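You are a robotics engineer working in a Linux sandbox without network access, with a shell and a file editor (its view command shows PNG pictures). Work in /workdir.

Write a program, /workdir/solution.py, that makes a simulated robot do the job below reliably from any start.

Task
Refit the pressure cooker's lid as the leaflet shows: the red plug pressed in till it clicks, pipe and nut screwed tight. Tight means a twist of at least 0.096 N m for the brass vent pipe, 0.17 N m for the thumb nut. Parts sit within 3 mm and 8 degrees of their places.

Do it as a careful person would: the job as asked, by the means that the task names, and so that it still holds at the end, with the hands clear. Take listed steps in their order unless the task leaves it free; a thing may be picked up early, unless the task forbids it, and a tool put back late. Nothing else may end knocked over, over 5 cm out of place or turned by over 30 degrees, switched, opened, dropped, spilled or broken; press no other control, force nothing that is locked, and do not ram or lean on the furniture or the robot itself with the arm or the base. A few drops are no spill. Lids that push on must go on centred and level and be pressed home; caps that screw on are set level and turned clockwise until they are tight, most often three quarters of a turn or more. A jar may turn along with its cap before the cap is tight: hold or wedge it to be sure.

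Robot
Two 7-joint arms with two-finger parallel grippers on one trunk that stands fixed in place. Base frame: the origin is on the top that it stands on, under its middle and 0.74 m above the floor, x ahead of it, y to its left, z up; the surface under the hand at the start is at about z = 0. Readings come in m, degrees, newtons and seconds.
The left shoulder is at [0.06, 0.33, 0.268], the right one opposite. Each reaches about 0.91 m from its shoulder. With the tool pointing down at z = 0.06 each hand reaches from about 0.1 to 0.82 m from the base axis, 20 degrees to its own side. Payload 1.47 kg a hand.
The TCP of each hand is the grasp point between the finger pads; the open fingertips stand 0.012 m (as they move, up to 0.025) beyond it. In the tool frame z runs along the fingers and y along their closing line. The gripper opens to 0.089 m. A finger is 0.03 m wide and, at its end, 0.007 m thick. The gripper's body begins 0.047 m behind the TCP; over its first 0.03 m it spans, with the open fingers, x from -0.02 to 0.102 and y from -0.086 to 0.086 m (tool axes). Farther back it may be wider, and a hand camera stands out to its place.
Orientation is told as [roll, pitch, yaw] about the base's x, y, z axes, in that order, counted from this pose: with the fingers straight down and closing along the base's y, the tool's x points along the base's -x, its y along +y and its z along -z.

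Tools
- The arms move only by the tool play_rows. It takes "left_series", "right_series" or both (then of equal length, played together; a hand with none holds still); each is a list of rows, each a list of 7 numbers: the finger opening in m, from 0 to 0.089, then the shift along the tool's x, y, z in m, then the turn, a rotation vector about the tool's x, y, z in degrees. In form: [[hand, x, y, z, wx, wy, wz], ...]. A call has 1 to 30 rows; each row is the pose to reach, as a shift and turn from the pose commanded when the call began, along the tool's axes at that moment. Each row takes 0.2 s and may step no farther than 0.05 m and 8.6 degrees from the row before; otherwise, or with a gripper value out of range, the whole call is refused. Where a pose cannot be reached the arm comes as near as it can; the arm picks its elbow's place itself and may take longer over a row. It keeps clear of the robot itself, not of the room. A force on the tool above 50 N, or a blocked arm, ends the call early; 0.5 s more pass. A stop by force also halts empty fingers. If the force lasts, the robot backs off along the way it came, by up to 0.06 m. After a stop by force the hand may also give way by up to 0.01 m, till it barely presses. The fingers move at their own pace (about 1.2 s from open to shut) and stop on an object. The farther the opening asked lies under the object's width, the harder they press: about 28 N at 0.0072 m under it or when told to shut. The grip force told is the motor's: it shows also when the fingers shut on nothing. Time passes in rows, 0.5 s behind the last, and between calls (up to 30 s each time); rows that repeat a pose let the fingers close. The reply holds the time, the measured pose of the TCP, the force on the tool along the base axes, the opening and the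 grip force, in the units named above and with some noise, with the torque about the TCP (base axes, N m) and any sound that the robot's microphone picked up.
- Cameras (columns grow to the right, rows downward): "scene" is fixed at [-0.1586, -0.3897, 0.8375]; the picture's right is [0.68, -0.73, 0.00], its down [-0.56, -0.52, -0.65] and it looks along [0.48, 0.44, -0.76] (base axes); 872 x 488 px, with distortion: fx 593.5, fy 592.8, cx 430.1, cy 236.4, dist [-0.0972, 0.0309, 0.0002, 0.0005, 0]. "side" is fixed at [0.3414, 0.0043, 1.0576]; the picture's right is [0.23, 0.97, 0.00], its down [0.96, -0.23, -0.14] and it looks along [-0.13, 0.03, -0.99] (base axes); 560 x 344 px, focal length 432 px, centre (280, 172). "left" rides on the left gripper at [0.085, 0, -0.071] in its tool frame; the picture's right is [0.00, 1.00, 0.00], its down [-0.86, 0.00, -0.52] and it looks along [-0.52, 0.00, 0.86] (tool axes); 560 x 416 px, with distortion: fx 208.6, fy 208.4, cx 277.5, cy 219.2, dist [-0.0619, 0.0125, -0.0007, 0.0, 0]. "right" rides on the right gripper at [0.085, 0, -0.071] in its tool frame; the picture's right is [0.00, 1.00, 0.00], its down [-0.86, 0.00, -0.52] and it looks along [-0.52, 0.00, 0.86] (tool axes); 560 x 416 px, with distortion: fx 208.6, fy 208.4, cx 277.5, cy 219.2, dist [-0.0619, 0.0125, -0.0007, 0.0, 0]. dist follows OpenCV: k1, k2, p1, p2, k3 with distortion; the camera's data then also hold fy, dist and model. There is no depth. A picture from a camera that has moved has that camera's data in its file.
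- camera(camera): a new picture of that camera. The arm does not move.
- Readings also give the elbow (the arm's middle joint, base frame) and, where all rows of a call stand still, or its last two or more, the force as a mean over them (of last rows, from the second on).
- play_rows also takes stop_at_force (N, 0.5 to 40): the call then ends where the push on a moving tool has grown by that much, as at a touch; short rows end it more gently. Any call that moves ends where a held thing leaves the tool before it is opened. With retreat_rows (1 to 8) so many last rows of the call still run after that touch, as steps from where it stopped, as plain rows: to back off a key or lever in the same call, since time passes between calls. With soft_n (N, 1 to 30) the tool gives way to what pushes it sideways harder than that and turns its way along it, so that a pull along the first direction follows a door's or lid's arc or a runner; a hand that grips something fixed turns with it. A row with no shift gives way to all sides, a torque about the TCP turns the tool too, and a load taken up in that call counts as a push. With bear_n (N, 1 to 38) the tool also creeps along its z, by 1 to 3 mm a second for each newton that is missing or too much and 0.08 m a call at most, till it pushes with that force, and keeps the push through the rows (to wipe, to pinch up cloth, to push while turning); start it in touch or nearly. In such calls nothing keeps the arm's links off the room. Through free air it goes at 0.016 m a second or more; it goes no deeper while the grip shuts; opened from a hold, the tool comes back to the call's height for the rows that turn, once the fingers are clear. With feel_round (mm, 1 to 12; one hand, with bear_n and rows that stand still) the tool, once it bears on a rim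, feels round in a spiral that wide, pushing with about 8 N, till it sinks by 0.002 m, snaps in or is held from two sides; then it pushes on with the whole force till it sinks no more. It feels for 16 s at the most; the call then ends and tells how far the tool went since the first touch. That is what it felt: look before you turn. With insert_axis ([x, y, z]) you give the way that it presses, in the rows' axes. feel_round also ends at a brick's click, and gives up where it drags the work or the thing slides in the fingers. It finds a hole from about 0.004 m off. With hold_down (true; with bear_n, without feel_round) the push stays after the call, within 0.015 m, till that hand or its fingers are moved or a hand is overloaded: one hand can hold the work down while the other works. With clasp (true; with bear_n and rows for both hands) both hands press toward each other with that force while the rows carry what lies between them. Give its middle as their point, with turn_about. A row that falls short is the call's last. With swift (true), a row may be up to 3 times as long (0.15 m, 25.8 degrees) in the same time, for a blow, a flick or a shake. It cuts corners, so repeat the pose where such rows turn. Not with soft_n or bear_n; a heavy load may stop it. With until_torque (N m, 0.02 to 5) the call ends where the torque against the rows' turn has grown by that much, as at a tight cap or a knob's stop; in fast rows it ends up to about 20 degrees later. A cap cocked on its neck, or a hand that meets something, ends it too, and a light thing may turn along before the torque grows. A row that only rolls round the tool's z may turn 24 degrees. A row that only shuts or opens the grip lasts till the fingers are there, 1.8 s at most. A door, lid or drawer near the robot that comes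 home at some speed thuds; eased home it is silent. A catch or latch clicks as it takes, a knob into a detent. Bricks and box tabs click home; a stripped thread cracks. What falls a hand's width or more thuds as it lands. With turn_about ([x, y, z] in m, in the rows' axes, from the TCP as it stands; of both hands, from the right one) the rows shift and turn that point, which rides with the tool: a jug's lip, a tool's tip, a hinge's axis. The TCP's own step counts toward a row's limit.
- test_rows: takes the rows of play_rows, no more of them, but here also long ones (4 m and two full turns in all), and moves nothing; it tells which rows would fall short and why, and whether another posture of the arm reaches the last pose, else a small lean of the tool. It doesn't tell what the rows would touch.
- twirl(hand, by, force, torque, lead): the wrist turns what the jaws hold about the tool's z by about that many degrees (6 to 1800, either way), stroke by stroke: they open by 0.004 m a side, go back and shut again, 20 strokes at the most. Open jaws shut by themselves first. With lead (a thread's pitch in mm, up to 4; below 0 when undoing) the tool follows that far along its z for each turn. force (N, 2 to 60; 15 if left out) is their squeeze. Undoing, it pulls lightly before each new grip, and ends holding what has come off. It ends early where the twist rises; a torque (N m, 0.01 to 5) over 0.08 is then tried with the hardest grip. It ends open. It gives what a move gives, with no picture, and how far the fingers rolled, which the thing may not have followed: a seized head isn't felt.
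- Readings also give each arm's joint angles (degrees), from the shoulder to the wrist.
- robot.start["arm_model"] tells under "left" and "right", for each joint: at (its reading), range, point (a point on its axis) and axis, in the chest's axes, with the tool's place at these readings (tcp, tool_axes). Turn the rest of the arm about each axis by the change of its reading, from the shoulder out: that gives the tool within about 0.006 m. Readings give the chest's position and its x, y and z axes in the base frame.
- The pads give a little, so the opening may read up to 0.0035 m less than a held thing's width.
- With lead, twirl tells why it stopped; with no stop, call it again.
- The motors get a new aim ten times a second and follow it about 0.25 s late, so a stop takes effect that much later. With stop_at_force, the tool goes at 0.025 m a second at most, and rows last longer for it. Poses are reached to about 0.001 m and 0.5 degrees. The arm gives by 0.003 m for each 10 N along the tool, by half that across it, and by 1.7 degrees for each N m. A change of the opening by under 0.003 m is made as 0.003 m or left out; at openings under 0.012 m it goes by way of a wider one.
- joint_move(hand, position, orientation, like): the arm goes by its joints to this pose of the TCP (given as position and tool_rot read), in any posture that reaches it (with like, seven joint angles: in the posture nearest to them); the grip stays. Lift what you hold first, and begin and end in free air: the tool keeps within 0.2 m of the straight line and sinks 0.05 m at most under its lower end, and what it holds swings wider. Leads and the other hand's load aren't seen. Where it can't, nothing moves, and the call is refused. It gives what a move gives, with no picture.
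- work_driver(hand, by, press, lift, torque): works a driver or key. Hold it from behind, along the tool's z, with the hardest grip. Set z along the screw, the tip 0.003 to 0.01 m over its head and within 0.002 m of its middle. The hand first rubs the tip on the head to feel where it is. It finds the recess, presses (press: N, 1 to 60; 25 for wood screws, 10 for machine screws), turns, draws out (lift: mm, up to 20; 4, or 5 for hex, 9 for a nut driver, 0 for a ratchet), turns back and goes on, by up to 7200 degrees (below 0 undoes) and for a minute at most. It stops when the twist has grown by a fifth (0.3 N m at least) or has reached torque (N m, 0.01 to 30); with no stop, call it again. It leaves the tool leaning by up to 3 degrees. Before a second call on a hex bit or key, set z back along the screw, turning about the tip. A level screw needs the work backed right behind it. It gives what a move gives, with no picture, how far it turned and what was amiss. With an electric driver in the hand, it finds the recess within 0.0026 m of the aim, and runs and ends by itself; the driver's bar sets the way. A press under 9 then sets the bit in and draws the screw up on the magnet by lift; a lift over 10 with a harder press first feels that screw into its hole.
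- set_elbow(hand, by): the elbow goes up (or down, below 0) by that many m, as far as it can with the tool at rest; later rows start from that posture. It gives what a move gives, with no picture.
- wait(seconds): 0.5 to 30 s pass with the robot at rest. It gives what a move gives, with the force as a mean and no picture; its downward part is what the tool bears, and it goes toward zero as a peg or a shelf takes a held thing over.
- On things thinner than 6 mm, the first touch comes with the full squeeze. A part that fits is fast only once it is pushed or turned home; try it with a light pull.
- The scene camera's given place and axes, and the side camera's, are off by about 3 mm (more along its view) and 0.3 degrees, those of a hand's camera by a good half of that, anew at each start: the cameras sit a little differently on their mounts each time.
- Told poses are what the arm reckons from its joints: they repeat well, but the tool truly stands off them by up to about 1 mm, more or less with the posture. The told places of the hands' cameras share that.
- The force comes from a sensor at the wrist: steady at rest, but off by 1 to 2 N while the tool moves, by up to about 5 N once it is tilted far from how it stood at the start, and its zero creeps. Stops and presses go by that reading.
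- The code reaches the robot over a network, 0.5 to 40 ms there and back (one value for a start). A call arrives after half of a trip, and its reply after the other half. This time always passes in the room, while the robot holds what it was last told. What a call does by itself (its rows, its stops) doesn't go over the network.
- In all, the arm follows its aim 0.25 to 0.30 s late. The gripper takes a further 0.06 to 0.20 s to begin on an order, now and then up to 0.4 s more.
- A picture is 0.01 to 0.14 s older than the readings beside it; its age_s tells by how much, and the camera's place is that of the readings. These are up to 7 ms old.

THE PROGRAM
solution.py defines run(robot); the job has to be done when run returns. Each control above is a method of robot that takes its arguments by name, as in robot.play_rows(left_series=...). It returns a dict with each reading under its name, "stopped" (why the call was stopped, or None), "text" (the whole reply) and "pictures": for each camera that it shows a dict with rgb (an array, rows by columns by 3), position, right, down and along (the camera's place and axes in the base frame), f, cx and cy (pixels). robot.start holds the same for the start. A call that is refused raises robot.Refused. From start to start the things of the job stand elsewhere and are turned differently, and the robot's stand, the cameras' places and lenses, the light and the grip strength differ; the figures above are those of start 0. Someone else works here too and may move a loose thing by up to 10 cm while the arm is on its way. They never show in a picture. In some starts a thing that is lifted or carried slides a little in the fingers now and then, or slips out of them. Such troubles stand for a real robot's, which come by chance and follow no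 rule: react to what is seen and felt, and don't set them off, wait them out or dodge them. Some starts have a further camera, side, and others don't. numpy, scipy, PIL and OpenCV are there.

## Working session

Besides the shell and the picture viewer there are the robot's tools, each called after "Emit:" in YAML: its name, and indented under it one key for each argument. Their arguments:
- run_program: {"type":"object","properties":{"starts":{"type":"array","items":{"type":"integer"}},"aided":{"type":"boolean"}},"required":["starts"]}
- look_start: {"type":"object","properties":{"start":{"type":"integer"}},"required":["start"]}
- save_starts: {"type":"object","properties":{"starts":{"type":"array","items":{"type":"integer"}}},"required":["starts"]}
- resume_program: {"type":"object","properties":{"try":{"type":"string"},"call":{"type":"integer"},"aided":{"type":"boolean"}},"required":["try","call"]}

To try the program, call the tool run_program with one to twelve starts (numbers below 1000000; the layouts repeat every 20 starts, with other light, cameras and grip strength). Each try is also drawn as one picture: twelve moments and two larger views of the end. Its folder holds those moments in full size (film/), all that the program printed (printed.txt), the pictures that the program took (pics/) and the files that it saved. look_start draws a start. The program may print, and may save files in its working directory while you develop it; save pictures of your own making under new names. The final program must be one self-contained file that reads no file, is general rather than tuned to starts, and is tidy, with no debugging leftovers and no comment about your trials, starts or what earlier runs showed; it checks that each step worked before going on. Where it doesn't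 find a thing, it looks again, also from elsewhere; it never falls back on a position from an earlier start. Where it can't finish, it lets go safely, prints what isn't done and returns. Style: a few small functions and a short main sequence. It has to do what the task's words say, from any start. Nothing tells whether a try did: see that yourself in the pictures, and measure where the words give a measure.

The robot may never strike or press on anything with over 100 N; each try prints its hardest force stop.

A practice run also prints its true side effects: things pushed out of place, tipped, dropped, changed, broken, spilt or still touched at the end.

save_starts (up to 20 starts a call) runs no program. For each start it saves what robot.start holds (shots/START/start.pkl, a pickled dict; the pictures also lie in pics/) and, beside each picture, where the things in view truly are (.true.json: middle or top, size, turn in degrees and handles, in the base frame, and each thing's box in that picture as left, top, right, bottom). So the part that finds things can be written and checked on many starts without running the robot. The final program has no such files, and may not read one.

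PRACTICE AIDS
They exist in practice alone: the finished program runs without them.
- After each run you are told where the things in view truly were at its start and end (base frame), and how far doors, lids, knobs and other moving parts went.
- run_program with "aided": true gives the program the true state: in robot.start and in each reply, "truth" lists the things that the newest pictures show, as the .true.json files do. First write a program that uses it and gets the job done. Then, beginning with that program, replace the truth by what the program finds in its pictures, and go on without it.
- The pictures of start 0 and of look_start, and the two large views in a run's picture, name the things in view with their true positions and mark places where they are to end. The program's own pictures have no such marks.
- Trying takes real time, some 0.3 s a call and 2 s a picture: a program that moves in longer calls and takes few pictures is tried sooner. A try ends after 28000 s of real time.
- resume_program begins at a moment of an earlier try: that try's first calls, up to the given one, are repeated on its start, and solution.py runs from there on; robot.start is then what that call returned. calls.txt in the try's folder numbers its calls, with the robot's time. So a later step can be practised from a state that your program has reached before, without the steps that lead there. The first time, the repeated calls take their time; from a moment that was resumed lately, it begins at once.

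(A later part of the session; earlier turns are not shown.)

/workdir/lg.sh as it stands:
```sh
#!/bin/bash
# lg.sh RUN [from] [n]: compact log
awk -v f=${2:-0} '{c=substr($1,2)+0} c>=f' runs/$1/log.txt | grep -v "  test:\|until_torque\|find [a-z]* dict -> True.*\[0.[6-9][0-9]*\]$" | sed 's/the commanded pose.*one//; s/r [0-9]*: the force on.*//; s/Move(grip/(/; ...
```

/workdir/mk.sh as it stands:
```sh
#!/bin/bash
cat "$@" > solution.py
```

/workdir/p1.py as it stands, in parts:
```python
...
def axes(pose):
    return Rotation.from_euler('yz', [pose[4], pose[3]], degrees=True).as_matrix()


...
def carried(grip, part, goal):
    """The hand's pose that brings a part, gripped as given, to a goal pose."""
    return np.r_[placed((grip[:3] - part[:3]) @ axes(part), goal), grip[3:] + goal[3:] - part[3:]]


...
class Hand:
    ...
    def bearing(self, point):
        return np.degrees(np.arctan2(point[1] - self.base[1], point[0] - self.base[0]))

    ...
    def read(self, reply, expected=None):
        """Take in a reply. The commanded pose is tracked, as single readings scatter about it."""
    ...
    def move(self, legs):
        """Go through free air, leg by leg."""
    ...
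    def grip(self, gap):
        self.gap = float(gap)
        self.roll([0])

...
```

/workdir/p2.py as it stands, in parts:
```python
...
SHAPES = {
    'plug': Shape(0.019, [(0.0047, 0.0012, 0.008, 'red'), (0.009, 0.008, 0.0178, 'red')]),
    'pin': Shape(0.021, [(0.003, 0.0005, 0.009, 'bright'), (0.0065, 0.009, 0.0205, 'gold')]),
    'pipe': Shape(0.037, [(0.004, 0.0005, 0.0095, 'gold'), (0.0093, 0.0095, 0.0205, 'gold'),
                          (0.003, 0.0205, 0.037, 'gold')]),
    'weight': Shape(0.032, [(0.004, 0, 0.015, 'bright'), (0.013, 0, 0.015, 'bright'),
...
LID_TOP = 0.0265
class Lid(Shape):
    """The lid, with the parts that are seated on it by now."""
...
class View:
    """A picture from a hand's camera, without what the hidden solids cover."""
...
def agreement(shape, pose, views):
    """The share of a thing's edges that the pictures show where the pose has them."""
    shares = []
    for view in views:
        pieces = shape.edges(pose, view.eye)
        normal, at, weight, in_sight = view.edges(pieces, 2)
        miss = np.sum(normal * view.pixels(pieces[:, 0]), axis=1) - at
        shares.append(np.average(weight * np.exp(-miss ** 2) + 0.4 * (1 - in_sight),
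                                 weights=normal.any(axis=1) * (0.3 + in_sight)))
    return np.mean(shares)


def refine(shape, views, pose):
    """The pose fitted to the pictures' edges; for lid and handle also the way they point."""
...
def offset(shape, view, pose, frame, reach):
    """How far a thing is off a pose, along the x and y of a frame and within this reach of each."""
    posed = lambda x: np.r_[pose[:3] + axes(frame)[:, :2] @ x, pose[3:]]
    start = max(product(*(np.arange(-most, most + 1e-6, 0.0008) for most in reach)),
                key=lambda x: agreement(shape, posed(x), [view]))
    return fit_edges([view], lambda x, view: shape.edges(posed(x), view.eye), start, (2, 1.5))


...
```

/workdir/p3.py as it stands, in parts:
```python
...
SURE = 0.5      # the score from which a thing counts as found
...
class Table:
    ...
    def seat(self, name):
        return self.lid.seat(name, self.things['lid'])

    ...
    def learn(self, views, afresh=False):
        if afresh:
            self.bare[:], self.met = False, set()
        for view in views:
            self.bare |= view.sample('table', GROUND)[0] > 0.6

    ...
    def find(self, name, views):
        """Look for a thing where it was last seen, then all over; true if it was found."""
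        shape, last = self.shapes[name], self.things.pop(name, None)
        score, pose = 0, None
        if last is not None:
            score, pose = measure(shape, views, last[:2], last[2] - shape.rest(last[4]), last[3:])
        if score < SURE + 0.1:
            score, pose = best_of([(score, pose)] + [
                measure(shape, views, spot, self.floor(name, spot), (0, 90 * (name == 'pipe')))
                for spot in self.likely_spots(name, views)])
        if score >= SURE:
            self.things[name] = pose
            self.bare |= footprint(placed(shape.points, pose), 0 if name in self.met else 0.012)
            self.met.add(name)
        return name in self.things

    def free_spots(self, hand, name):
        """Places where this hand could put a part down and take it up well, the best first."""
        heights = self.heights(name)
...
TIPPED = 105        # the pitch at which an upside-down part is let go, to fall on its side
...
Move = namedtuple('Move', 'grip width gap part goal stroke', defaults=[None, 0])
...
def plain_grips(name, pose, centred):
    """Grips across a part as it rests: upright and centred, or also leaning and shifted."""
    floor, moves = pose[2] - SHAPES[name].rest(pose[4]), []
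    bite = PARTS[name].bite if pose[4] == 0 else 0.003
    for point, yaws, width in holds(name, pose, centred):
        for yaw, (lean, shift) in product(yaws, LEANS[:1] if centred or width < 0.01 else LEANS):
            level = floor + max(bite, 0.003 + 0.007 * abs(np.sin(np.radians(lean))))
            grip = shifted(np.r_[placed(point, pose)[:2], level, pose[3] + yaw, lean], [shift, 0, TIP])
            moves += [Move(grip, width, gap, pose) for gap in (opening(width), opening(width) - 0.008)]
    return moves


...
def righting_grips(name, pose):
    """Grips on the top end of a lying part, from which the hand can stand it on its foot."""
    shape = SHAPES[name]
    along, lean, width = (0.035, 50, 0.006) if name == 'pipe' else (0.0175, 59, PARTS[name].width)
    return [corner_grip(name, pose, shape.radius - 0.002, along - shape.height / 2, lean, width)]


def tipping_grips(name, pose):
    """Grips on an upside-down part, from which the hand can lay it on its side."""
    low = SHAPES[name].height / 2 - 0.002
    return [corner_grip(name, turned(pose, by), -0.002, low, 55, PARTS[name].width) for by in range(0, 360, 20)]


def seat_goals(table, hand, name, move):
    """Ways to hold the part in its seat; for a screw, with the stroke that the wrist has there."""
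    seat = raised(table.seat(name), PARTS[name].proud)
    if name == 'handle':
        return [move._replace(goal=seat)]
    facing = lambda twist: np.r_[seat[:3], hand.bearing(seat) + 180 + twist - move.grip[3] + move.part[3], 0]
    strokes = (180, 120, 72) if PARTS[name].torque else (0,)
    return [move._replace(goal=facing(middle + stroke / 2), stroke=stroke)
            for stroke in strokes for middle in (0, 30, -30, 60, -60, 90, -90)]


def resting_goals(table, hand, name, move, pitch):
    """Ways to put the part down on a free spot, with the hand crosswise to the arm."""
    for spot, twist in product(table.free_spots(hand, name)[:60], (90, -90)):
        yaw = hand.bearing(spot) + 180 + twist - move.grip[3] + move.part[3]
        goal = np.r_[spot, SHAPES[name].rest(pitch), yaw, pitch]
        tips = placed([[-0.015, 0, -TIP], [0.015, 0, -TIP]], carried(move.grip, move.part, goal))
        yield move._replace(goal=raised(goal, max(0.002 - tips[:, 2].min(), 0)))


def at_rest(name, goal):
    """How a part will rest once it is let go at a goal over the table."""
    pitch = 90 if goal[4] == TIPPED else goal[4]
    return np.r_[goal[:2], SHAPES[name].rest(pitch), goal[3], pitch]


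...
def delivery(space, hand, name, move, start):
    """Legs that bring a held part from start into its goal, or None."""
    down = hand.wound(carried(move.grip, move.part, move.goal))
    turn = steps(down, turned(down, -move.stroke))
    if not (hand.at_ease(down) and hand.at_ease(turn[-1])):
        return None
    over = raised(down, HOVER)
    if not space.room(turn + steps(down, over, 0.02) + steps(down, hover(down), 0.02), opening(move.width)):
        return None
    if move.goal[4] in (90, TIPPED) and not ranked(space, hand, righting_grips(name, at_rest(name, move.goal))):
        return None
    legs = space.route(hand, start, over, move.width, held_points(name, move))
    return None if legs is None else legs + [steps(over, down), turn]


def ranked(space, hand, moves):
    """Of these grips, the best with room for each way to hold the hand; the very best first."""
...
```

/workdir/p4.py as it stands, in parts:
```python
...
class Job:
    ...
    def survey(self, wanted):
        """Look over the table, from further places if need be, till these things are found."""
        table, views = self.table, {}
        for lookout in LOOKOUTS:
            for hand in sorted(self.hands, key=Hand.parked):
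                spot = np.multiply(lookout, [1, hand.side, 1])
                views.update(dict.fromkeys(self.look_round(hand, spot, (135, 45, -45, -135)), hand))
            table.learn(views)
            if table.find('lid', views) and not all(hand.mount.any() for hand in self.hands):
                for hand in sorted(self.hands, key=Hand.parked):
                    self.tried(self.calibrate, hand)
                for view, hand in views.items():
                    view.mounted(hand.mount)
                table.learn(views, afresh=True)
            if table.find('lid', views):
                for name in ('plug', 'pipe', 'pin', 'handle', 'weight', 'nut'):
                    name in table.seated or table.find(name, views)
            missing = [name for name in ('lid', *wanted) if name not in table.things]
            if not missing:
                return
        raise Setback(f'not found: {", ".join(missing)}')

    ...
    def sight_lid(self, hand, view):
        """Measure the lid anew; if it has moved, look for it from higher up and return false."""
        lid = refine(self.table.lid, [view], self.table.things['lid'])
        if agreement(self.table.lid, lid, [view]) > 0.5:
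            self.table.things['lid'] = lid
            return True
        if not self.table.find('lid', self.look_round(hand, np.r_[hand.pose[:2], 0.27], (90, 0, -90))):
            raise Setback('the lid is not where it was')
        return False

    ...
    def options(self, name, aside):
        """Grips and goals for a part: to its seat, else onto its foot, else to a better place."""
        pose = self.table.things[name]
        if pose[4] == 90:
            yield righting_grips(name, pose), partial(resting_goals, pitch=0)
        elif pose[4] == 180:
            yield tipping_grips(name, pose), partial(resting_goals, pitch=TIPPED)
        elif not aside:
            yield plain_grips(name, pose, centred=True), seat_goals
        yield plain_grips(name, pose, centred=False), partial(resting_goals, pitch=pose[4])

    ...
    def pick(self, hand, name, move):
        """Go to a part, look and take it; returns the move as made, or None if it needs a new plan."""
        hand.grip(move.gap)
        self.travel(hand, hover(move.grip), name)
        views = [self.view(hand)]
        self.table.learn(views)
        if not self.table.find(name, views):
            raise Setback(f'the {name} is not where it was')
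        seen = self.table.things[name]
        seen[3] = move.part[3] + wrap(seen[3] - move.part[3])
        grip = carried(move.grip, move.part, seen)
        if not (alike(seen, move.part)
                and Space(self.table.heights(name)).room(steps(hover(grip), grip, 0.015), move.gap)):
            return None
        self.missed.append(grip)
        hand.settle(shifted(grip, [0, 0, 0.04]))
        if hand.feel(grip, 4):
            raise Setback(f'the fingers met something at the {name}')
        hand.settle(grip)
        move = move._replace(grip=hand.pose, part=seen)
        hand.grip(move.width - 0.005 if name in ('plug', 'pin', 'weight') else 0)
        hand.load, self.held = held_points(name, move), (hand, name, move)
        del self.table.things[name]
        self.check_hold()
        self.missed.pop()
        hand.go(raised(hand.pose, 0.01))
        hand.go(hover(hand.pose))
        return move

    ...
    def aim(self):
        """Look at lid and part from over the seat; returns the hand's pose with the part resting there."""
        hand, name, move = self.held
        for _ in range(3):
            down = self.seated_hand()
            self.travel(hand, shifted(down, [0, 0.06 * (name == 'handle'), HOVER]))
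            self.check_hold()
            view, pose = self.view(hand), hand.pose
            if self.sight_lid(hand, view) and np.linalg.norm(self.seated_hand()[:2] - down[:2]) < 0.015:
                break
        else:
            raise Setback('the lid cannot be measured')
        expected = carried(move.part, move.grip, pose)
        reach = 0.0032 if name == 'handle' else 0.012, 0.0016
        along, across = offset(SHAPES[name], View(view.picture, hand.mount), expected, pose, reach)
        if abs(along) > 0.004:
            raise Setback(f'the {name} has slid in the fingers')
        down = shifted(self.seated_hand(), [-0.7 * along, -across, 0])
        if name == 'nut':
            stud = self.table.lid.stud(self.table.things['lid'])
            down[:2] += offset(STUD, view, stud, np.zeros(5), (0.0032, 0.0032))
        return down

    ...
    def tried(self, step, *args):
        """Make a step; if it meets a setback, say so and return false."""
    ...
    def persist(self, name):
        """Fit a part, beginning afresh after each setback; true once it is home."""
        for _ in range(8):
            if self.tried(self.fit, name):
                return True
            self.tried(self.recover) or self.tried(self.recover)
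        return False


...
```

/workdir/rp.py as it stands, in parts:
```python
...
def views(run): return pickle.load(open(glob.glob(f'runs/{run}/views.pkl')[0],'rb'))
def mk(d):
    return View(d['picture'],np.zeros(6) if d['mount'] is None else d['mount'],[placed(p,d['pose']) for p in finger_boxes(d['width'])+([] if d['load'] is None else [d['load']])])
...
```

```bash
cd /workdir && grep -h "plan \|SETBACK\|put_down\|fit " runs/028_start3/log.txt | sed 's/Move(grip/(/' | cut -c1-150 | head -40; echo; grep -h "plan \|SETBACK\|put_down\|fit " runs/028_start7/log.txt | sed 's/Move(grip/(/' | cut -c1-150 | head -24;  echo; grep -h "plan \|SETBACK\|put_down\|fit " runs/028_start11/log.txt | sed 's/Move(grip/(/' | cut -c1-150 | head -30
```

```text
c64 t104 plan plug False -> (L ([384.0 91.8 34.5 135.0 0] w18/32 goal[300.7 -83.3 38.5 -14.8 0] 0)) 
c95 t155 fit plug -> None 
c97 t155 plan pin False -> (L ([47.2 -103.3 36.5 90.0 0] w13/27 goal[273.7 -134.4 37.5 24.7 0] 0)) 
c123 t189 fit pin -> None 
c125 t189 plan pipe False -> (L ([120.0 83.8 32.1 157.7 -35] w19/33 goal[310.0 180.0 9.3 59.0 90] 0)) 
c140 t208 SETBACK the left hand did not get through: stopped in row 11 (left hand): the held thing left the tool; the commanded pose is now the measur
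c174 t271 plan pipe False -> (L ([405.4 253.0 28.0 131.3 0] w37/51 goal[430.0 240.0 9.3 166.3 90] 0)) 
c193 t297 put_down -> None 
c200 t302 plan pipe False -> (L ([433.4 239.2 28.0 166.3 0] w19/33 goal[340.0 180.0 9.3 241.8 90] 0)) 
c220 t328 put_down -> None 
c222 t328 plan pipe False -> (L ([327.7 157.1 29.6 241.8 50] w6/26 goal[340.0 180.0 18.5 241.8 0] 0)) 
c244 t355 put_down -> None 
c246 t355 plan pipe False -> (L ([340.0 180.0 36.5 151.8 0] w19/33 goal[255.3 -94.7 51.5 294.7 0] 180)) 
c283 t431 SETBACK the pipe does not go into its seat (0.0188, 0.0887)
c290 t438 put_down -> None 
c292 t438 plan pipe False -> (L ([250.0 60.0 36.5 125.1 0] w19/33 goal[260.7 -89.5 51.5 385.6 0] 180)) 
c376 t582 fit pipe -> None 
c378 t582 plan weight False -> (L ([315.4 88.6 40.0 135.0 0] w29/43 goal[255.1 -88.5 66.0 -20.0 0] 0)) 
c404 t615 fit weight -> None 
c409 t623 plan handle False -> (R ([221.2 -371.1 32.1 211.1 -35] w31/45 goal[250.0 -450.0 8.0 57.7 0] 0)) 
c429 t647 put_down -> None 
c435 t653 plan handle False -> (R ([236.1 -472.0 31.6 57.7 -20] w31/45 goal[250.0 -450.0 8.0 237.7 0] 0)) 
c457 t682 put_down -> None 
c464 t687 plan handle False -> (R ([263.9 -428.0 31.6 237.7 -20] w31/45 goal[340.0 -510.0 8.0 237.3 0] 0)) 
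c473 t699 SETBACK the fingers met something at the handle (0.0, 0.0448)
c481 t705 plan handle False -> (R ([264.8 -430.9 31.6 57.7 20] w31/45 goal[340.0 -510.0 8.0 417.3 0] 0)) 
c493 t715 plan handle False -> (R ([200.8 -455.8 32.1 53.7 -35] w31/45 goal[340.0 -510.0 8.0 417.3 0] 0)) 
c505 t726 plan handle False -> (R ([190.5 -468.4 32.1 53.4 -35] w31/45 goal[340.0 -510.0 8.0 417.3 0] 0)) 
c526 t754 put_down -> None 
c528 t754 plan handle False -> (R ([313.0 -552.1 28.0 57.3 0] w28/42 goal[155.2 -34.7 38.0 1591.1 0] 0)) 
c554 t789 fit handle -> None 
c556 t789 plan nut False -> (R ([373.8 -370.6 28.0 180.0 0] w25/39 goal[192.4 -57.6 59.0 154.1 0] 180)) 
c568 t805 SETBACK the right hand did not get through: stopped in row 2 (right hand): the held thing left the tool; the commanded pose is now the measu
c602 t865 plan nut False -> (R ([376.7 -389.6 28.0 165.0 0] w25/39 goal[193.1 -57.7 59.0 169.0 0] 180)) 
c628 t899 SETBACK the nut is upside down (0.0, 0.0249)
c635 t908 put_down -> None 
c637 t908 plan nut False -> (R ([338.3 -253.8 28.6 262.8 55] w25/39 goal[340.0 -240.0 13.9 287.8 105] 0)) 
c645 t914 plan nut False -> (R ([338.7 -256.6 28.6 262.8 55] w25/39 goal[340.0 -240.0 13.9 287.8 105] 0)) 
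c653 t919 plan nut False -> (R ([338.9 -256.8 28.6 262.8 55] w25/39 goal[340.0 -240.0 13.9 287.8 105] 0)) 
c661 t924 plan nut False -> (R ([338.6 -256.1 28.6 262.8 55] w25/39 goal[340.0 -240.0 13.9 287.8 105] 0)) 

c63 t101 plan plug False -> (L ([408.4 202.7 34.5 165.0 0] w18/32 goal[136.0 4.7 38.5 -1.8 0] 0)) 
c95 t157 fit plug -> None 
c100 t165 plan pin False -> (R ([320.3 -81.0 36.5 225.0 0] w13/27 goal[195.2 23.6 37.5 24.1 0] 0)) 
c112 t182 SETBACK the pin is not in the fingers (0.0, 0.0077)
c146 t244 plan pin False -> (R ([267.1 -142.3 28.0 230.1 0] w13/27 goal[310.0 -120.0 6.5 -50.0 90] 0)) 
c164 t269 put_down -> None 
c166 t269 plan pin False -> (R ([323.3 -135.9 27.7 310.0 59] w13/27 goal[310.0 -120.0 10.5 -230.0 0] 0)) 
c189 t303 put_down -> None 
c191 t303 plan pin False -> (R ([310.0 -120.0 36.5 220.0 0] w13/27 goal[193.1 21.9 37.5 -200.7 0] 0)) 
c222 t343 fit pin -> None 
c227 t351 plan pipe False -> (L ([171.9 162.9 31.6 145.7 -20] w19/33 goal[310.0 60.0 9.3 42.8 90] 0)) 
c245 t376 put_down -> None 
c247 t376 plan pipe False -> (L ([329.1 77.7 29.6 42.8 50] w6/26 goal[310.0 60.0 18.5 222.8 0] 0)) 
c263 t394 SETBACK the left hand did not get through: stopped in row 1 (left hand): the held thing left the tool; the commanded pose is now the measure
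c296 t452 plan pipe False -> (L ([380.9 139.1 29.6 230.2 50] w6/26 goal[310.0 60.0 18.5 222.8 0] 0)) 
c315 t478 put_down -> None 
c317 t478 plan pipe False -> (L ([310.0 60.0 36.5 132.8 0] w19/33 goal[175.5 -21.8 51.5 288.2 0] 180)) 
c400 t609 fit pipe -> None 
c402 t609 plan weight False -> (L ([372.9 -49.5 40.0 135.0 0] w29/43 goal[177.1 -20.2 66.0 -26.5 0] 0)) 
c426 t640 fit weight -> None 
c431 t649 plan handle False -> (R ([501.2 -217.8 28.0 170.6 0] w31/45 goal[400.0 -330.0 8.0 270.0 0] 0)) 
c446 t672 SETBACK the right hand did not get through: stopped in row 14 (right hand): the held thing left the tool; the commanded pose is now the meas
c480 t731 plan handle False -> (R ([409.8 -285.2 28.0 266.2 0] w28/42 goal[205.6 -132.9 38.0 1364.2 0] 0)) 
c502 t764 fit handle -> None 

c64 t103 plan plug False -> (L ([316.1 156.3 34.5 90.0 0] w18/32 goal[290.1 65.4 38.5 41.0 0] 0)) 
c76 t133 SETBACK the plug is not in the fingers (0.0128, 0.0888)
c110 t188 plan plug False -> (L ([380.6 166.8 28.0 186.5 0] w18/32 goal[370.0 180.0 9.0 64.2 90] 0)) 
c130 t214 put_down -> None 
c132 t214 plan plug False -> (L ([379.5 199.5 27.7 64.2 59] w18/32 goal[370.0 180.0 9.5 244.2 0] 0)) 
c157 t249 put_down -> None 
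c159 t249 plan plug False -> (L ([370.0 180.0 34.5 154.2 0] w18/32 goal[289.9 65.3 38.5 221.0 0] 0)) 
c189 t286 fit plug -> None 
c203 t293 plan pin False -> (L ([168.2 353.1 36.6 180.0 -35] w13/27 goal[340.0 180.0 10.5 61.8 0] 0)) 
c224 t319 put_down -> None 
c226 t319 plan pin False -> (L ([340.0 180.0 36.5 151.8 0] w13/27 goal[350.1 67.9 37.5 47.9 0] 0)) 
c255 t355 fit pin -> None 
c257 t355 plan pipe False -> (L ([118.4 131.1 32.1 177.7 -35] w37/51 goal[430.0 300.0 9.3 -184.6 90] 0)) 
c275 t378 put_down -> None 
c282 t384 plan pipe False -> (L ([433.5 299.7 28.0 175.4 0] w19/33 goal[370.0 180.0 9.3 -295.8 90] 0)) 
c289 t391 plan pipe False -> (L ([431.9 273.4 28.0 175.4 0] w19/33 goal[370.0 180.0 9.3 -295.8 90] 0)) 
c308 t414 put_down -> None 
c310 t414 plan pipe False -> (L ([381.3 203.4 29.6 64.2 50] w6/26 goal[370.0 180.0 18.5 -115.8 0] 0)) 
c331 t441 put_down -> None 
c333 t441 plan pipe False -> (L ([370.0 180.0 36.5 154.2 0] w19/33 goal[321.8 30.4 51.5 -48.9 0] 180)) 
c412 t562 fit pipe -> None 
c414 t562 plan weight False -> (L ([313.2 258.2 40.0 165.0 0] w29/43 goal[322.2 29.7 66.0 -33.9 0] 0)) 
c438 t592 fit weight -> None 
c443 t599 plan nut True -> (R ([371.2 -153.6 28.0 210.0 0] w25/39 goal[340.0 -240.0 7.0 77.8 0] 0)) 
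c465 t628 put_down -> None 
c472 t635 plan handle False -> (L ([209.6 -137.7 28.0 7.0 0] w28/42 goal[334.2 -83.4 38.0 636.0 0] 0)) 
c524 t723 SETBACK the lid cannot be measured (None, None)
c531 t738 put_down -> None 
c534 t738 plan handle False -> (L ([391.2 220.8 28.0 259.9 0] w28/42 goal[333.8 -83.1 38.0 1355.9 0] 0)) 
c574 t799 SETBACK the lid is not where it was (None, None)
```

```bash
cd /workdir && W=230 ./lg.sh 028_start3 244 42; python3 sv.py 028_start3 252 262 272 298 308
```

```text
c244 t355 put_down 
c246 t355 plan pipe False -> (L ([340.0 180.0 36.5 151.8 0] w19/33 goal[255.3 -94.7 51.5 294.7 0] 180)) 
c252 t362 find pipe list -> True [341.2 180.8 18.5 241.8 0] <pipe 340 181 f0 y26 t0> [0.84]
c260 t372 pick L pipe -> ([341.4 180.9 36.1 151.8 0] w19/33 goal[255.3 -94.7 51.5 294.7 0] 180) w 0.0188
c264 t376 sight_lid L View -> True [255.7 -92.5 13.2 872.9 0] <lid 255 -93 f0 y153 t0> agree 0.79
c264 t376 aim -> [253.6 -92.5 69.1 204.7 0] <pipe 254 -95 f105 y80 t1>[255.5 -94.3 126.4 294.6 0] off [-3.   0.7]
c267 t380      {'stop_at_force': 3} [253.4 -92.8  74.4] -155.4 F [0.3, 0.8, 0.8] Mz 0.02 gap 0.0188 
c268 t383      {'bear_n': 6} [253.7 -93.2  74.4] -155.4 F [-0.4, 2.8, 5.8] Mz 0.01 gap 0.0188 
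c269 t400      {'bear_n': 7, 'feel_round': 3} [257.  -91.2  71.6] -156.1 F [-3.0, 1.9, 8.4] Mz 0.0 gap 0.0188 
c271 t402 insert [253.6 -92.5 69.1 204.7 0] -> False [257.4 -92.3 146.9 203.9 0]
c274 t403 sight_lid L View -> True [260.7 -89.5 13.2 872.6 0] <lid 260 -90 f0 y153 t0> agree 0.82
c274 t403 aim -> [258.6 -89.4 69.1 204.7 0] <pipe 254 -94 f106 y81 t1>[254.7 -93.4 126.7 294.7 0] off [-2.9  0.8]
c279 t410      {'stop_at_force': 3} [259.5 -89.   71.9] -155.3 F [-0.2, 0.7, -3.3] Mz 0.02 gap 0.0188 
c280 t412      {'bear_n': 6} [259.4 -90.2  71.6] -155.3 F [-0.1, 3.0, 6.6] Mz 0.01 gap 0.0188 
c281 t429      {'bear_n': 7, 'feel_round': 3} [256.5 -91.3  71.7] -156.3 F [0.1, -1.9, 6.1] Mz 0.02 gap 0.0188 
c283 t431 insert [258.6 -89.4 69.1 204.7 0] -> False [257.2 -90.5 146.0 203.8 0]
c283 t431 SETBACK the pipe does not go into its seat (0.0188, 0.0887)
c288 t436      {'stop_at_force': 4} [250.3  60.3  38.2] -145.2 F [-0.2, 1.0, 1.3] Mz 0.01 gap 0.0188 
c290 t438 put_down 
c292 t438 plan pipe False -> (L ([250.0 60.0 36.5 125.1 0] w19/33 goal[260.7 -89.5 51.5 385.6 0] 180)) 
c298 t445 find pipe list -> True [250.9 59.1 18.5 305.1 0] <pipe 250 59 f0 y92 t0> [0.82]
c308 t457 pick L pipe -> ([251.2 58.8 36.9 124.9 0] w19/33 goal[260.7 -89.5 51.5 385.6 0] 180) w 0.0188
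c312 t461 sight_lid L View -> True [255.1 -88.5 13.2 1232.1 0] <lid 254 -89 f0 y152 t0> agree 0.80
c312 t461 aim -> [255.2 -89.4 69.9 205.3 0] <pipe 262 -90 f106 y173 t4>[261.6 -90.5 125.3 386.0 0] off [-1.  -0.9]
c317 t468      {'stop_at_force': 3} [255.3 -89.5  72.1] -154.7 F [-0.8, 1.5, 0.8] Mz 0.01 gap 0.0188 
c318 t470      {'bear_n': 6} [255.3 -89.9  72.2] -154.7 F [-2.1, 4.5, 7.6] Mz 0.02 gap 0.0188 
c319 t487      {'bear_n': 7, 'feel_round': 3} [252.5 -88.3  69.4] -153.5 F [2.1, -0.2, 4.1] Mz -0.01 gap 0.0188 
c319 t487 insert [255.2 -89.4 69.9 205.3 0] -> True [252.5 -88.3 69.4 206.5 0]
c369 t574      {'bear_n': 10} [252.2 -89.5  67.5] -157.6 F [-2.7, 3.0, 10.1] Mz 0.19 gap 0.0188 
c369 t574 tighten [252.5 -88.3 67.3 206.5 0] -> True 
c375 t581      {'stop_at_force': 2.5} [255.4 -88.5  88.8] -157.6 F [-0.6, 0.4, 0.6] Mz 0.01 gap 0.0 
c375 t581 touch L pipe -> -0.0012 
c376 t582 fit pipe 
c378 t582 plan weight False -> (L ([315.4 88.6 40.0 135.0 0] w29/43 goal[255.1 -88.5 66.0 -20.0 0] 0)) 
c383 t588 find weight list -> True [315.1 88.6 16.0 0.0 0] <weight 314 88 f0 y-30 t0> [0.75]
c389 t597 pick L weight -> ([314.8 88.4 39.8 134.7 -0] w29/43 goal[255.1 -88.5 66.0 -20.0 0] 0) w 0.0296
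c393 t601 sight_lid L View -> True [254.5 -89.5 13.2 1591.1 0] <lid 254 -90 f0 y151 t0> agree 0.75
c393 t601 aim -> [253.4 -90.2 89.8 114.7 -0] <weight 256 -88 f126 y-50 t0>[256.2 -88.3 141.1 -20.0 0] off [ 0.4 -0.9]
c398 t608      {'stop_at_force': 3} [253.7 -90.5  89.4] 114.8 F [-0.5, 1.0, 0.8] Mz 0.01 gap 0.0296 
c398 t608 insert [253.4 -90.2 89.8 114.7 -0] -> True [253.7 -90.5 89.4 114.8 -0]
c403 t614      {'stop_at_force': 2.5} [254.6 -90.1 105.8] 114.8 F [-0.5, 0.5, 0.4] Mz 0.01 gap 0.0 
c403 t614 touch L weight -> -0.0012 
[0, 0, 8, 12, 16, 20, 28, 32, 36, 40, 43, 46, 49, 56, 59, 62, 69, 81, 102, 112, 130, 145, 148, 151, 154, 160, 163, 166, 169, 179, 205, 228, 252, 264, 274, 298, 312, 383, 393, 414, 440, 469, 486, 498, 510, 535, 547, 561, 574, 577, 580, 583, 589, 592, 595, 598, 607, 621, 643, 651, 659, 667, 675, 683, 691, 699, 707, 715, 724, 732, 740, 748, 756, 764, 772, 780, 788, 796, 805, 813, 821, 829, 837, 845, 853, 861, 869, 877, 886, 894, 902, 910, 918, 926, 934, 942, 950, 958, 967, 975, 983, 991, 999, 1007, 1015, 1023, 1031, 1039, 1048, 1056, 1064, 1072, 1080, 1088, 1096, 1104, 1112, 1120]
```

View /workdir/v/a.png

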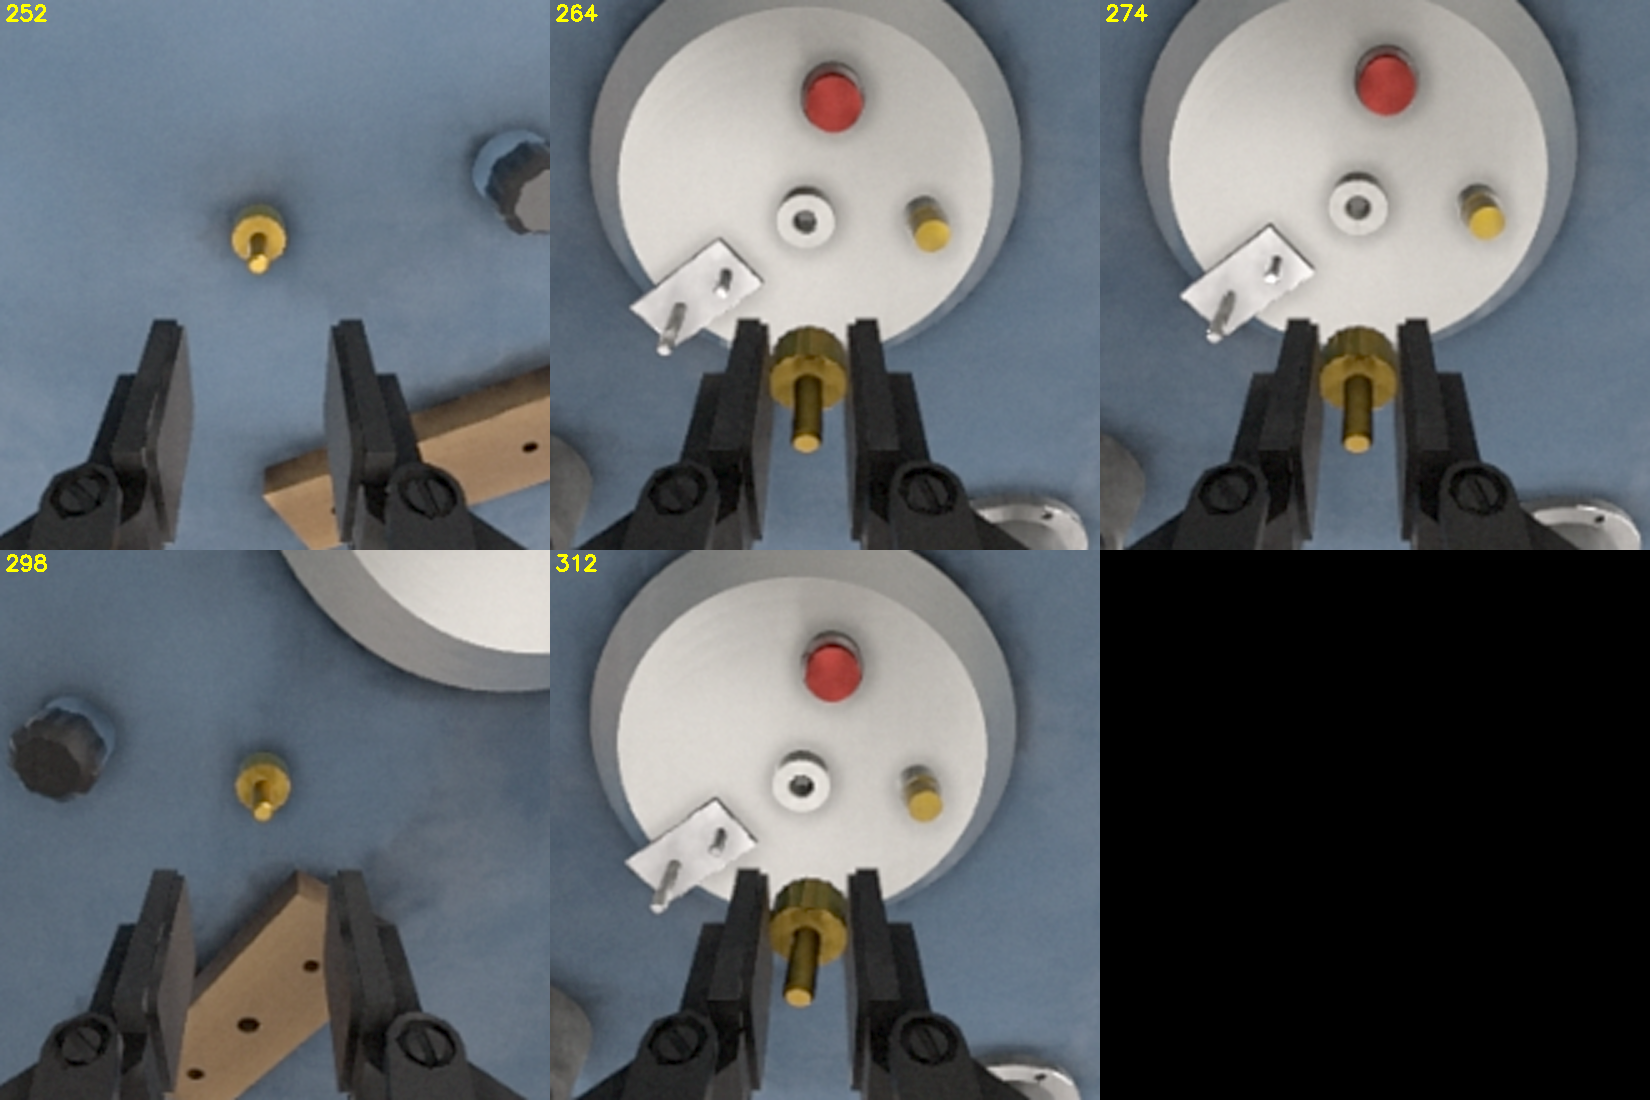

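```bash
cd /workdir && cat > t38.py <<'E'
"""held offsets: measured along/across vs true offset in hand frame (minus the lid's measured error)"""
from rp import *
for f in sorted(glob.glob('runs/02[3-9]_*/views.pkl')+glob.glob('runs/03*/views.pkl')):
    run=f.split('/')[1]
    for d in views(run):
        if d['load'] is not None and d['pose'][2]<.2 and 'lid' in d['things'] and d['held'] and d['held'][0] in (d['truth'] or {}) and 'lid' in d['truth']:
            n,m=d['held']; m=Move(*m[:len(Move._fields)]); 
            if m.grip.shape!=(5,) or m.part.shape!=(5,): continue
            e=carried(m.part,m.grip,d['pose']); t=d['truth'][n]; v=View(d['picture'],d['mount'])
            lid=refine(Lid(d['seated']),[mk(d)],d['things']['lid']); le=np.r_[lid[:2]-d['truth']['lid']['centre'][:2],0]
            o=offset(SHAPES[n],v,e,d['pose'],(.0032 if n=='handle' else .012,.0016))
            print(run,d['call'],n.ljust(6),d['hand'][0],'meas',(o*1e3).round(1),'true',((np.array(t['centre'])+le-e[:3])@axes(d['pose'])*1e3).round(1),'tilt',t['tilt'],'w %.1f'%(d['width']*1e3))
E
python3 t38.py
```

```text
Traceback (most recent call last):
  File "/workdir/t38.py", line 11, in <module>
    o=offset(SHAPES[n],v,e,d['pose'],(.0032 if n=='handle' else .012,.0016))
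  File "<string>", line 564, in offset
  File "<string>", line 565, in <lambda>
  File "<string>", line 530, in agreement
ZeroDivisionError: Weights sum to zero, can't be normalized
```

```bash
cd /workdir && sed -i 's/weights=normal.any(axis=1) \* (0.3 + in_sight)))/weights=normal.any(axis=1) * (0.3 + in_sight) + 1e-9))/' p2.py && python3 t38.py
```

```text
023_start0 74 plug   l meas [-4.  -1.6] true [161.3 -58.1 -28.7] tilt 1 w 17.5
023_start0 111 pin    l meas [-12.   -1.6] true [ -23.5 -307.8  -26.9] tilt 3 w 13.3
023_start0 239 pipe   l meas [-12.   -1.6] true [   7.3 -242.8  -34.3] tilt 3 w 18.7
023_start0 321 weight l meas [-4.  -1.6] true [ -80.7 -329.8  -50.1] tilt 0 w 30.0
023_start0 370 handle r meas [-3.2 -1.6] true [237.2 196.1 -29. ] tilt 0 w 28.1
023_start0 394 nut    r meas [-12.   -1.6] true [ 22.  234.8 -52.3] tilt 0 w 24.6
023_start0 404 nut    r meas [-12.   -1.6] true [ 22.1 234.5 -52.1] tilt 1 w 24.6
023_start10 73 plug   l meas [-12.   -1.6] true [180.7  73.8 -28.8] tilt 1 w 17.6
023_start4 171 plug   r meas [-12.   -1.6] true [ 35.2 295.6 -28.6] tilt 0 w 17.6
024_start10 73 plug   l meas [-12.   -1.6] true [180.5  73.5 -28.5] tilt 1 w 17.6
024_start10 110 pin    l meas [-12.   -1.6] true [  30.6 -204.6  -26.5] tilt 3 w 13.3
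024_start10 164 pipe   l meas [-12.   -1.6] true [  22.1 -263.5  -32.8] tilt 2 w 19.1
024_start10 311 weight l meas [-8.8 -1.6] true [ 82.6 156.1 -49.7] tilt 0 w 29.9
024_start10 354 handle r meas [-3.2 -1.6] true [ 309.3 -116.3  -28.5] tilt 0 w 28.1
024_start10 379 nut    r meas [-12.   -1.6] true [104.9 256.  -52. ] tilt 0 w 24.8
024_start12 103 plug   l meas [-12.   -1.6] true [-171.3   -8.5  -29.4] tilt 1 w 17.7
024_start12 162 pin    l meas [ 8.8 -0.3] true [  27.  -108.2  -26.7] tilt 1 w 12.8
024_start2 95 plug   l meas [-12.   -1.6] true [-135.2 -206.5  -28.5] tilt 0 w 17.5
024_start2 127 pin    l meas [-12.   -1.6] true [-205.9 -200.3  -27.1] tilt 3 w 13.3
024_start2 204 pipe   l meas [-12.    1.6] true [ -34.4 -177.1  -33.4] tilt 2 w 19.2
024_start2 349 weight l meas [ 8.6 -0.9] true [ -11.5 -154.6  -49.9] tilt 1 w 29.6
024_start3 73 plug   l meas [-12.   -1.6] true [  62.3 -182.3  -28.4] tilt 0 w 17.7
024_start3 100 plug   l meas [-12.   -1.6] true [147.3 -28.8 -28.2] tilt 1 w 17.3
024_start3 129 plug   l meas [-12.   -1.6] true [147.8 -29.6 -28.5] tilt 1 w 17.3
024_start3 218 pin    r meas [-12.   -1.6] true [-226.5   34.2  -26.9] tilt 3 w 13.1
024_start3 294 pipe   l meas [-12.   -1.6] true [  63.9 -278.8  -32.6] tilt 2 w 18.8
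024_start3 388 weight l meas [-11.2  -1.6] true [ 120.2 -239.4  -49.7] tilt 0 w 29.6
024_start4 69 plug   r meas [-12.   -1.6] true [  32.5 -237.4  -29.1] tilt 1 w 17.6
024_start4 101 pin    r meas [-12.   -1.6] true [ 104.  -221.9  -26.4] tilt 3 w 13.2
024_start5 72 plug   l meas [-12.   -1.6] true [ -26.9 -374.1  -28.3] tilt 0 w 17.6
025_start1 81 plug   l meas [-0.9  1.6] true [-0.9  1.1 -0. ] tilt 1 w 17.6
025_start1 113 pin    l meas [-2.  -0.1] true [-1.9  0.1  0.4] tilt 1 w 13.1
025_start1 191 pipe   l meas [0.8 0.8] true [1.8 0.5 0.5] tilt 3 w 18.7
025_start1 304 weight l meas [-0.2  0.7] true [0.1 0.4 0.5] tilt 0 w 29.5
025_start1 334 handle r meas [-0.3  0.5] true [-0.4 -0.4  0.1] tilt 0 w 28.1
025_start1 360 nut    r meas [-1.3 -0.8] true [-1.  -0.3 -0.5] tilt 1 w 24.5
025_start11 81 plug   l meas [0.3 1.4] true [1.9 1.2 0.5] tilt 2 w 17.6
025_start12 104 plug   l meas [-1.2  1.8] true [-0.7  1.1 -0.3] tilt 1 w 17.7
025_start12 138 pin    l meas [-1.2  1.6] true [ 0.   0.1 -0.7] tilt 3 w 13.3
025_start13 110 plug   l meas [-0.5  0.4] true [0.8 1.8 0.5] tilt 0 w 17.5
025_start2 80 plug   l meas [ 0.6 -0.2] true [ 1.7 -1.3  0.3] tilt 1 w 17.5
025_start2 114 pin    l meas [ 1.4 -1.7] true [ 0.6 -1.2  0.9] tilt 0 w 12.7
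025_start2 194 pipe   l meas [-0.9  0.1] true [-0.2  1.1 -0. ] tilt 0 w 18.9
025_start2 332 weight l meas [-1.3 -0.8] true [ 0.  -1.1 -1.8] tilt 0 w 29.6
025_start2 391 handle r meas [ 2.7 -0.5] true [ 2.6  0.1 -0. ] tilt 0 w 27.9
025_start2 416 handle r meas [-0.1 -0.3] true [ 0.2 -0.7 -0.1] tilt 0 w 27.9
025_start2 443 handle r meas [ 0.2 -0.5] true [ 0.2  0.1 -0.4] tilt 0 w 27.9
025_start2 471 handle r meas [-0.2 -0.1] true [-0.9 -0.5 -0.3] tilt 0 w 27.9
025_start2 605 nut    r meas [ 1.8 -0.2] true [1.7 0.2 0.6] tilt 180 w 24.4
025_start2 612 nut    r meas [ 1.7 -0. ] true [0.8 0.6 0.1] tilt 180 w 24.4
025_start2 646 nut    r meas [ 1.9 -0.4] true [ 1.3 -1.1 -0.1] tilt 180 w 24.4
025_start2 653 nut    r meas [ 1.7 -0.3] true [ 1.7  0.2 -0.1] tilt 179 w 24.4
025_start5 80 plug   l meas [ 1.1 -1.1] true [ 1.6 -1.6  0.2] tilt 1 w 17.2
025_start6 78 plug   l meas [ 0.6 -1.2] true [ 0.1 -0.9  0.6] tilt 1 w 17.7
025_start6 111 pin    l meas [2.4 0. ] true [ 1.4 -1.  -0. ] tilt 3 w 13.3
025_start6 199 pipe   l meas [-2.2 -1.2] true [-0.9 -0.8  0.3] tilt 4 w 19.2
025_start6 288 weight l meas [ 1.8 -2.1] true [ 2.  -1.8 -0.2] tilt 1 w 30.1
025_start6 322 handle r meas [2.3 0.7] true [ 2.2  0.8 -0. ] tilt 0 w 27.9
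025_start6 349 nut    r meas [ 0.7 -0.9] true [-0.4 -0.9 -0.4] tilt 0 w 24.5
025_start7 83 plug   l meas [-1.4 -0.3] true [ 0.1 -1.3 -0.8] tilt 0 w 17.7
025_start7 116 pin    r meas [0.  0.8] true [ 0.9  0.9 -0.1] tilt 2 w 13.3
025_start7 220 pipe   l meas [-0.7 -1.5] true [ 0.7 -1.2  0.4] tilt 5 w 19.2
025_start8 80 plug   l meas [-0.7 -0.5] true [ 0.5 -0.2 -0.4] tilt 0 w 17.6
025_start8 115 pin    l meas [-1.2  1.2] true [-1.1 -0.2 -0.4] tilt 2 w 12.8
025_start8 167 pipe   l meas [-1.6 -1.6] true [-0.9 -2.5  0.4] tilt 1 w 18.8
025_start8 269 weight r meas [-0.6 -0.2] true [ 0.8 -0.6 -0.1] tilt 0 w 29.6
025_start8 337 handle r meas [-0.4  0.2] true [-0.8 -1.6 -0. ] tilt 0 w 28.1
025_start8 362 nut    r meas [-0.6  1.1] true [-0.7  0.1 -0. ] tilt 0 w 24.8
025_start9 150 plug   l meas [ 0.8 -1.6] true [ 1.3 -0.9 -0.2] tilt 2 w 17.7
025_start9 182 pin    l meas [-0.  -0.7] true [-0.4 -1.   0.1] tilt 5 w 13.1
025_start9 260 pipe   l meas [-1.2  0.3] true [ 0.   0.2 -0.3] tilt 0 w 18.9
025_start9 374 weight l meas [-0.9 -1. ] true [ 0.6 -0.8 -1.8] tilt 0 w 29.9
025_start9 405 handle r meas [-0.2  0.7] true [-0.6  1.9  0.3] tilt 0 w 28.1
025_start9 429 nut    r meas [ 1.2 -0. ] true [ 1.1 -1.1  0.6] tilt 0 w 24.8
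028_start11 175 plug   l meas [-0.3  0.7] true [1.4 1.9 0.6] tilt 1 w 17.2
028_start11 243 pin    l meas [-0.3  0.6] true [-0.4  0.8  0.6] tilt 2 w 13.2
028_start11 349 pipe   l meas [-0.2 -0.1] true [ 1.1 -1.3  0. ] tilt 2 w 18.8
028_start11 429 weight l meas [-1.3  1.4] true [ 0.3  1.4 -0.7] tilt 0 w 30.0
028_start11 491 handle l meas [1.1 1.4] true [1.2 1.9 0.2] tilt 0 w 28.1
028_start11 503 handle l meas [-0.2  1.5] true [ 1.6  1.5 -0.2] tilt 0 w 28.1
028_start11 515 handle l meas [-1.3  1.6] true [ 1.1  1.7 -0. ] tilt 0 w 28.1
028_start11 553 handle l meas [-3.3  0.7] true [-1.8  1.4  0.1] tilt 0 w 28.1
028_start11 565 handle l meas [-3.5  0.9] true [-2.1  1.5 -0.2] tilt 0 w 28.1
028_start13 86 plug   r meas [-0.4  0.1] true [ 0.2 -1.1 -0.2] tilt 0 w 17.5
028_start13 374 pin    l meas [-0.9 -0.1] true [ 0.1  0.1 -0.1] tilt 2 w 12.7
028_start13 449 pipe   l meas [0.4 0.1] true [ 2.1  0.4 -0.5] tilt 0 w 18.5
028_start3 81 plug   l meas [ 0.4 -1.5] true [ 1.7 -1.2 -0.2] tilt 1 w 17.7
028_start3 112 pin    l meas [ 0.2 -0.2] true [ 0.9 -0.5  0.8] tilt 2 w 13.1
028_start3 264 pipe   l meas [-3.   0.7] true [ 0.7 -0.2 -2.4] tilt 1 w 18.8
028_start3 274 pipe   l meas [-2.9  0.8] true [ 0.1  0.1 -2.7] tilt 1 w 18.8
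028_start3 312 pipe   l meas [-1.  -0.9] true [-1.8 -0.2  0.7] tilt 4 w 18.8
028_start3 393 weight l meas [ 0.4 -0.9] true [ 0.6 -0.6  0.9] tilt 0 w 29.6
028_start3 547 handle r meas [-0.4  1.3] true [0.3 2.  0.5] tilt 0 w 27.9
028_start3 621 nut    r meas [ 2.1 -1.4] true [ 1.8 -1.6 -0. ] tilt 179 w 24.9
028_start7 83 plug   l meas [ 0.  -0.8] true [ 0.3 -0.6  0.7] tilt 1 w 17.2
028_start7 209 pin    r meas [-0.9 -0.2] true [-1.5  0.2  0.4] tilt 2 w 12.8
028_start7 333 pipe   l meas [-0.5 -0. ] true [-0.1 -1.   1.1] tilt 2 w 18.9
028_start7 417 weight l meas [-0.3 -0.5] true [ 0.8 -0.7 -0.1] tilt 0 w 29.2
028_start7 495 handle r meas [-0.4 -1.1] true [0.  0.3 0.2] tilt 0 w 28.1
```

```bash
cd /workdir && python3 - <<'E'
def sub(f,*pairs):
    s=open(f).read()
    for a,b in zip(pairs[::2],pairs[1::2]):
        assert a in s,(f,a)
        s=s.replace(a,b)
    open(f,'w').write(s)
sub('p3.py',
"""            self.met.add(name)
        return name in self.things
""","""            self.met.add(name)
        elif name == 'lid' and last is not None:
            self.things[name] = last
        return score >= SURE
""",
'''    """Ways to put the part down on a free spot, with the hand crosswise to the arm."""
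    for spot, twist in product(table.free_spots(hand, name)[:60], (90, -90)):
        yaw = hand.bearing(spot) + 180 + twist - move.grip[3] + move.part[3]
''','''    """Ways to put the part down on a free spot, with the hand or a lying part crosswise to the arm."""
    for spot, twist in product(table.free_spots(hand, name)[:60], (90, -90)):
        yaw = hand.bearing(spot) + 180 + twist - (move.grip[3] - move.part[3]) * (pitch != 90)
''',
"""    if move.goal[4] in (90, TIPPED) and not ranked(space, hand, righting_grips(name, at_rest(name, move.goal))):
        return None
""","""    if move.goal[2] < LID_TOP and not ranked(space, hand, next_grips(name, at_rest(name, move.goal))):
        return None
""",
'''def seat_goals(''','''def next_grips(name, pose):
    """The grips that bring a part a step nearer to its seat."""
    return {0: partial(plain_grips, centred=True), 90: righting_grips, 180: tipping_grips}[pose[4]](name, pose)


def seat_goals(''')
sub('p4.py',
"""            if table.find('lid', views):
                for name in ('plug', 'pipe', 'pin', 'handle', 'weight', 'nut'):
                    name in table.seated or table.find(name, views)
            missing = [name for name in ('lid', *wanted) if name not in table.things]
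            if not missing:
                return
""","""            missing = ['lid']
            if table.find('lid', views):
                loose = [name for name in ('plug', 'pipe', 'pin', 'handle', 'weight', 'nut') if name not in table.seated]
                missing = [name for name in loose if not table.find(name, views) and name in wanted]
            if not missing:
                return
""",
"[view]) > 0.5:","[view]) > 0.46:",
"""        pose = self.table.things[name]
        if pose[4] == 90:
            yield righting_grips(name, pose), partial(resting_goals, pitch=0)
        elif pose[4] == 180:
            yield tipping_grips(name, pose), partial(resting_goals, pitch=TIPPED)
        elif not aside:
            yield plain_grips(name, pose, centred=True), seat_goals
""","""        pose = self.table.things[name]
        if pose[4]:
            yield next_grips(name, pose), partial(resting_goals, pitch=0 if pose[4] == 90 else TIPPED)
        elif not aside:
            yield next_grips(name, pose), seat_goals
""",
"""        self.table.learn(views)
        if not self.table.find(name, views):
""","""        self.table.learn(views)
        self.table.things[name] = move.part
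        if not self.table.find(name, views):
""",
"0.06 * (name == 'handle')","0.08 * (name == 'handle')",
"""            self.tried(self.recover) or self.tried(self.recover)
""","""            self.tried(self.recover) or self.tried(self.recover)
            self.tried(self.survey, [name])
""")
E
cat > sub.py <<'E'
def sub(f,*pairs):
    s=open(f).read()
    for a,b in zip(pairs[::2],pairs[1::2]):
        assert s.count(a)==1,(f,s.count(a),a)
        s=s.replace(a,b)
    open(f,'w').write(s)
E
cat t23.py; time python3 t23.py 028
```

```text
"""survey groups: find everything from scratch"""
from rp import *
import rp,time
runs=[r.split('/')[1] for r in sorted(glob.glob('runs/*/views.pkl')) if any(a in r for a in sys.argv[1:])]
sc=[]
_m=rp.measure
def m(*a):
    o=_m(*a); sc.append(round(float(o[0]),2)); return o
rp.measure=m
for run in runs:
  D=views(run); G=[]; g=[]
  for d in D[2:]:
    if .21<d['pose'][2]<.265 and d['load'] is None and (not g or abs(g[0]['pose'][2]-d['pose'][2])<.01): g.append(d)
    else: g=[]
    if len(g)==8: G.append(g); g=[]
  M={d['hand']:d['mount'] for d in D}
  for d in D: d['mount']=M[d['hand']]
  print({k:v is not None for k,v in M.items()})
  for g in G[:1]:
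    s=int(run.split('start')[1])%20
    job=Job(Fake(pickle.load(open(f'shots/{s}/start.pkl','rb')))); T=job.table; T.bare[:]=False
    V=[mk(d) for d in g]; T.learn(V); T.seated.extend(g[-1]['seated']); tr={}
    for d in g: tr.update(d['truth'] or {})
    out=[]
    for n in ('lid','plug','pipe','pin','handle','weight','nut'):
        if n in T.seated: continue
        sc.clear(); ok=T.find(n,V); t=tr.get(n); p=T.things.get(n); sc.sort(reverse=True)
        if not t: out.append(f'{n} ?'); continue
        e=np.linalg.norm(p[:2]-t['centre'][:2])*1e3 if ok else 999
        bad=e>5 or (p[4]==90)!=(45<t['tilt']<135) or (n in('lid','handle') and abs(wrap(p[3]-t['yaw']))>5)
        out.append('%s%s %.0f %.2f/%.2f%s'%('**' if bad else '',n,e,sc[0],sc[1],'' if not bad or not ok else str(p.round(3))))
    print(run,g[-1]['call'],' | '.join(out))
{'left': True, 'right': True}
028_start11 40 lid 2 0.85/0.40 | plug 2 0.89/0.00 | pipe 2 0.70/0.44 | pin 2 0.79/0.00 | handle 2 0.80/0.30 | weight 3 0.70/0.70 | nut 2 0.82/0.82
{'left': True, 'right': True}
028_start13 40 lid 1 0.89/0.35 | plug 2 0.85/0.00 | pipe 3 0.74/0.36 | pin 2 0.78/0.00 | handle 0 0.81/0.81 | weight 2 0.70/0.70 | nut 2 0.83/0.82
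{'left': True, 'right': True}
028_start3 40 lid 2 0.86/0.33 | plug 1 0.85/0.00 | pipe 2 0.70/0.39 | pin 1 0.70/0.00 | handle 2 0.75/0.00 | weight 1 0.76/0.76 | nut 1 0.88/0.88
{'left': True, 'right': True}
028_start7 39 lid 1 0.62/0.44 | plug 1 0.87/0.00 | pipe 2 0.73/0.43 | pin 1 0.82/0.00 | **handle 7 0.72/0.00[  0.504  -0.219   0.008 170.764   0.   ] | weight 1 0.74/0.74 | nut 2 0.84/0.84
real	1m28.659s
user	1m28.514s
sys	0m0.368s
```

```bash
cd /workdir && ./mk.sh p1.py p2.py p3.py p4.py dbg.py && python3 -c "import ast;ast.parse(open('solution.py').read())"
```

```text
(no output)
```

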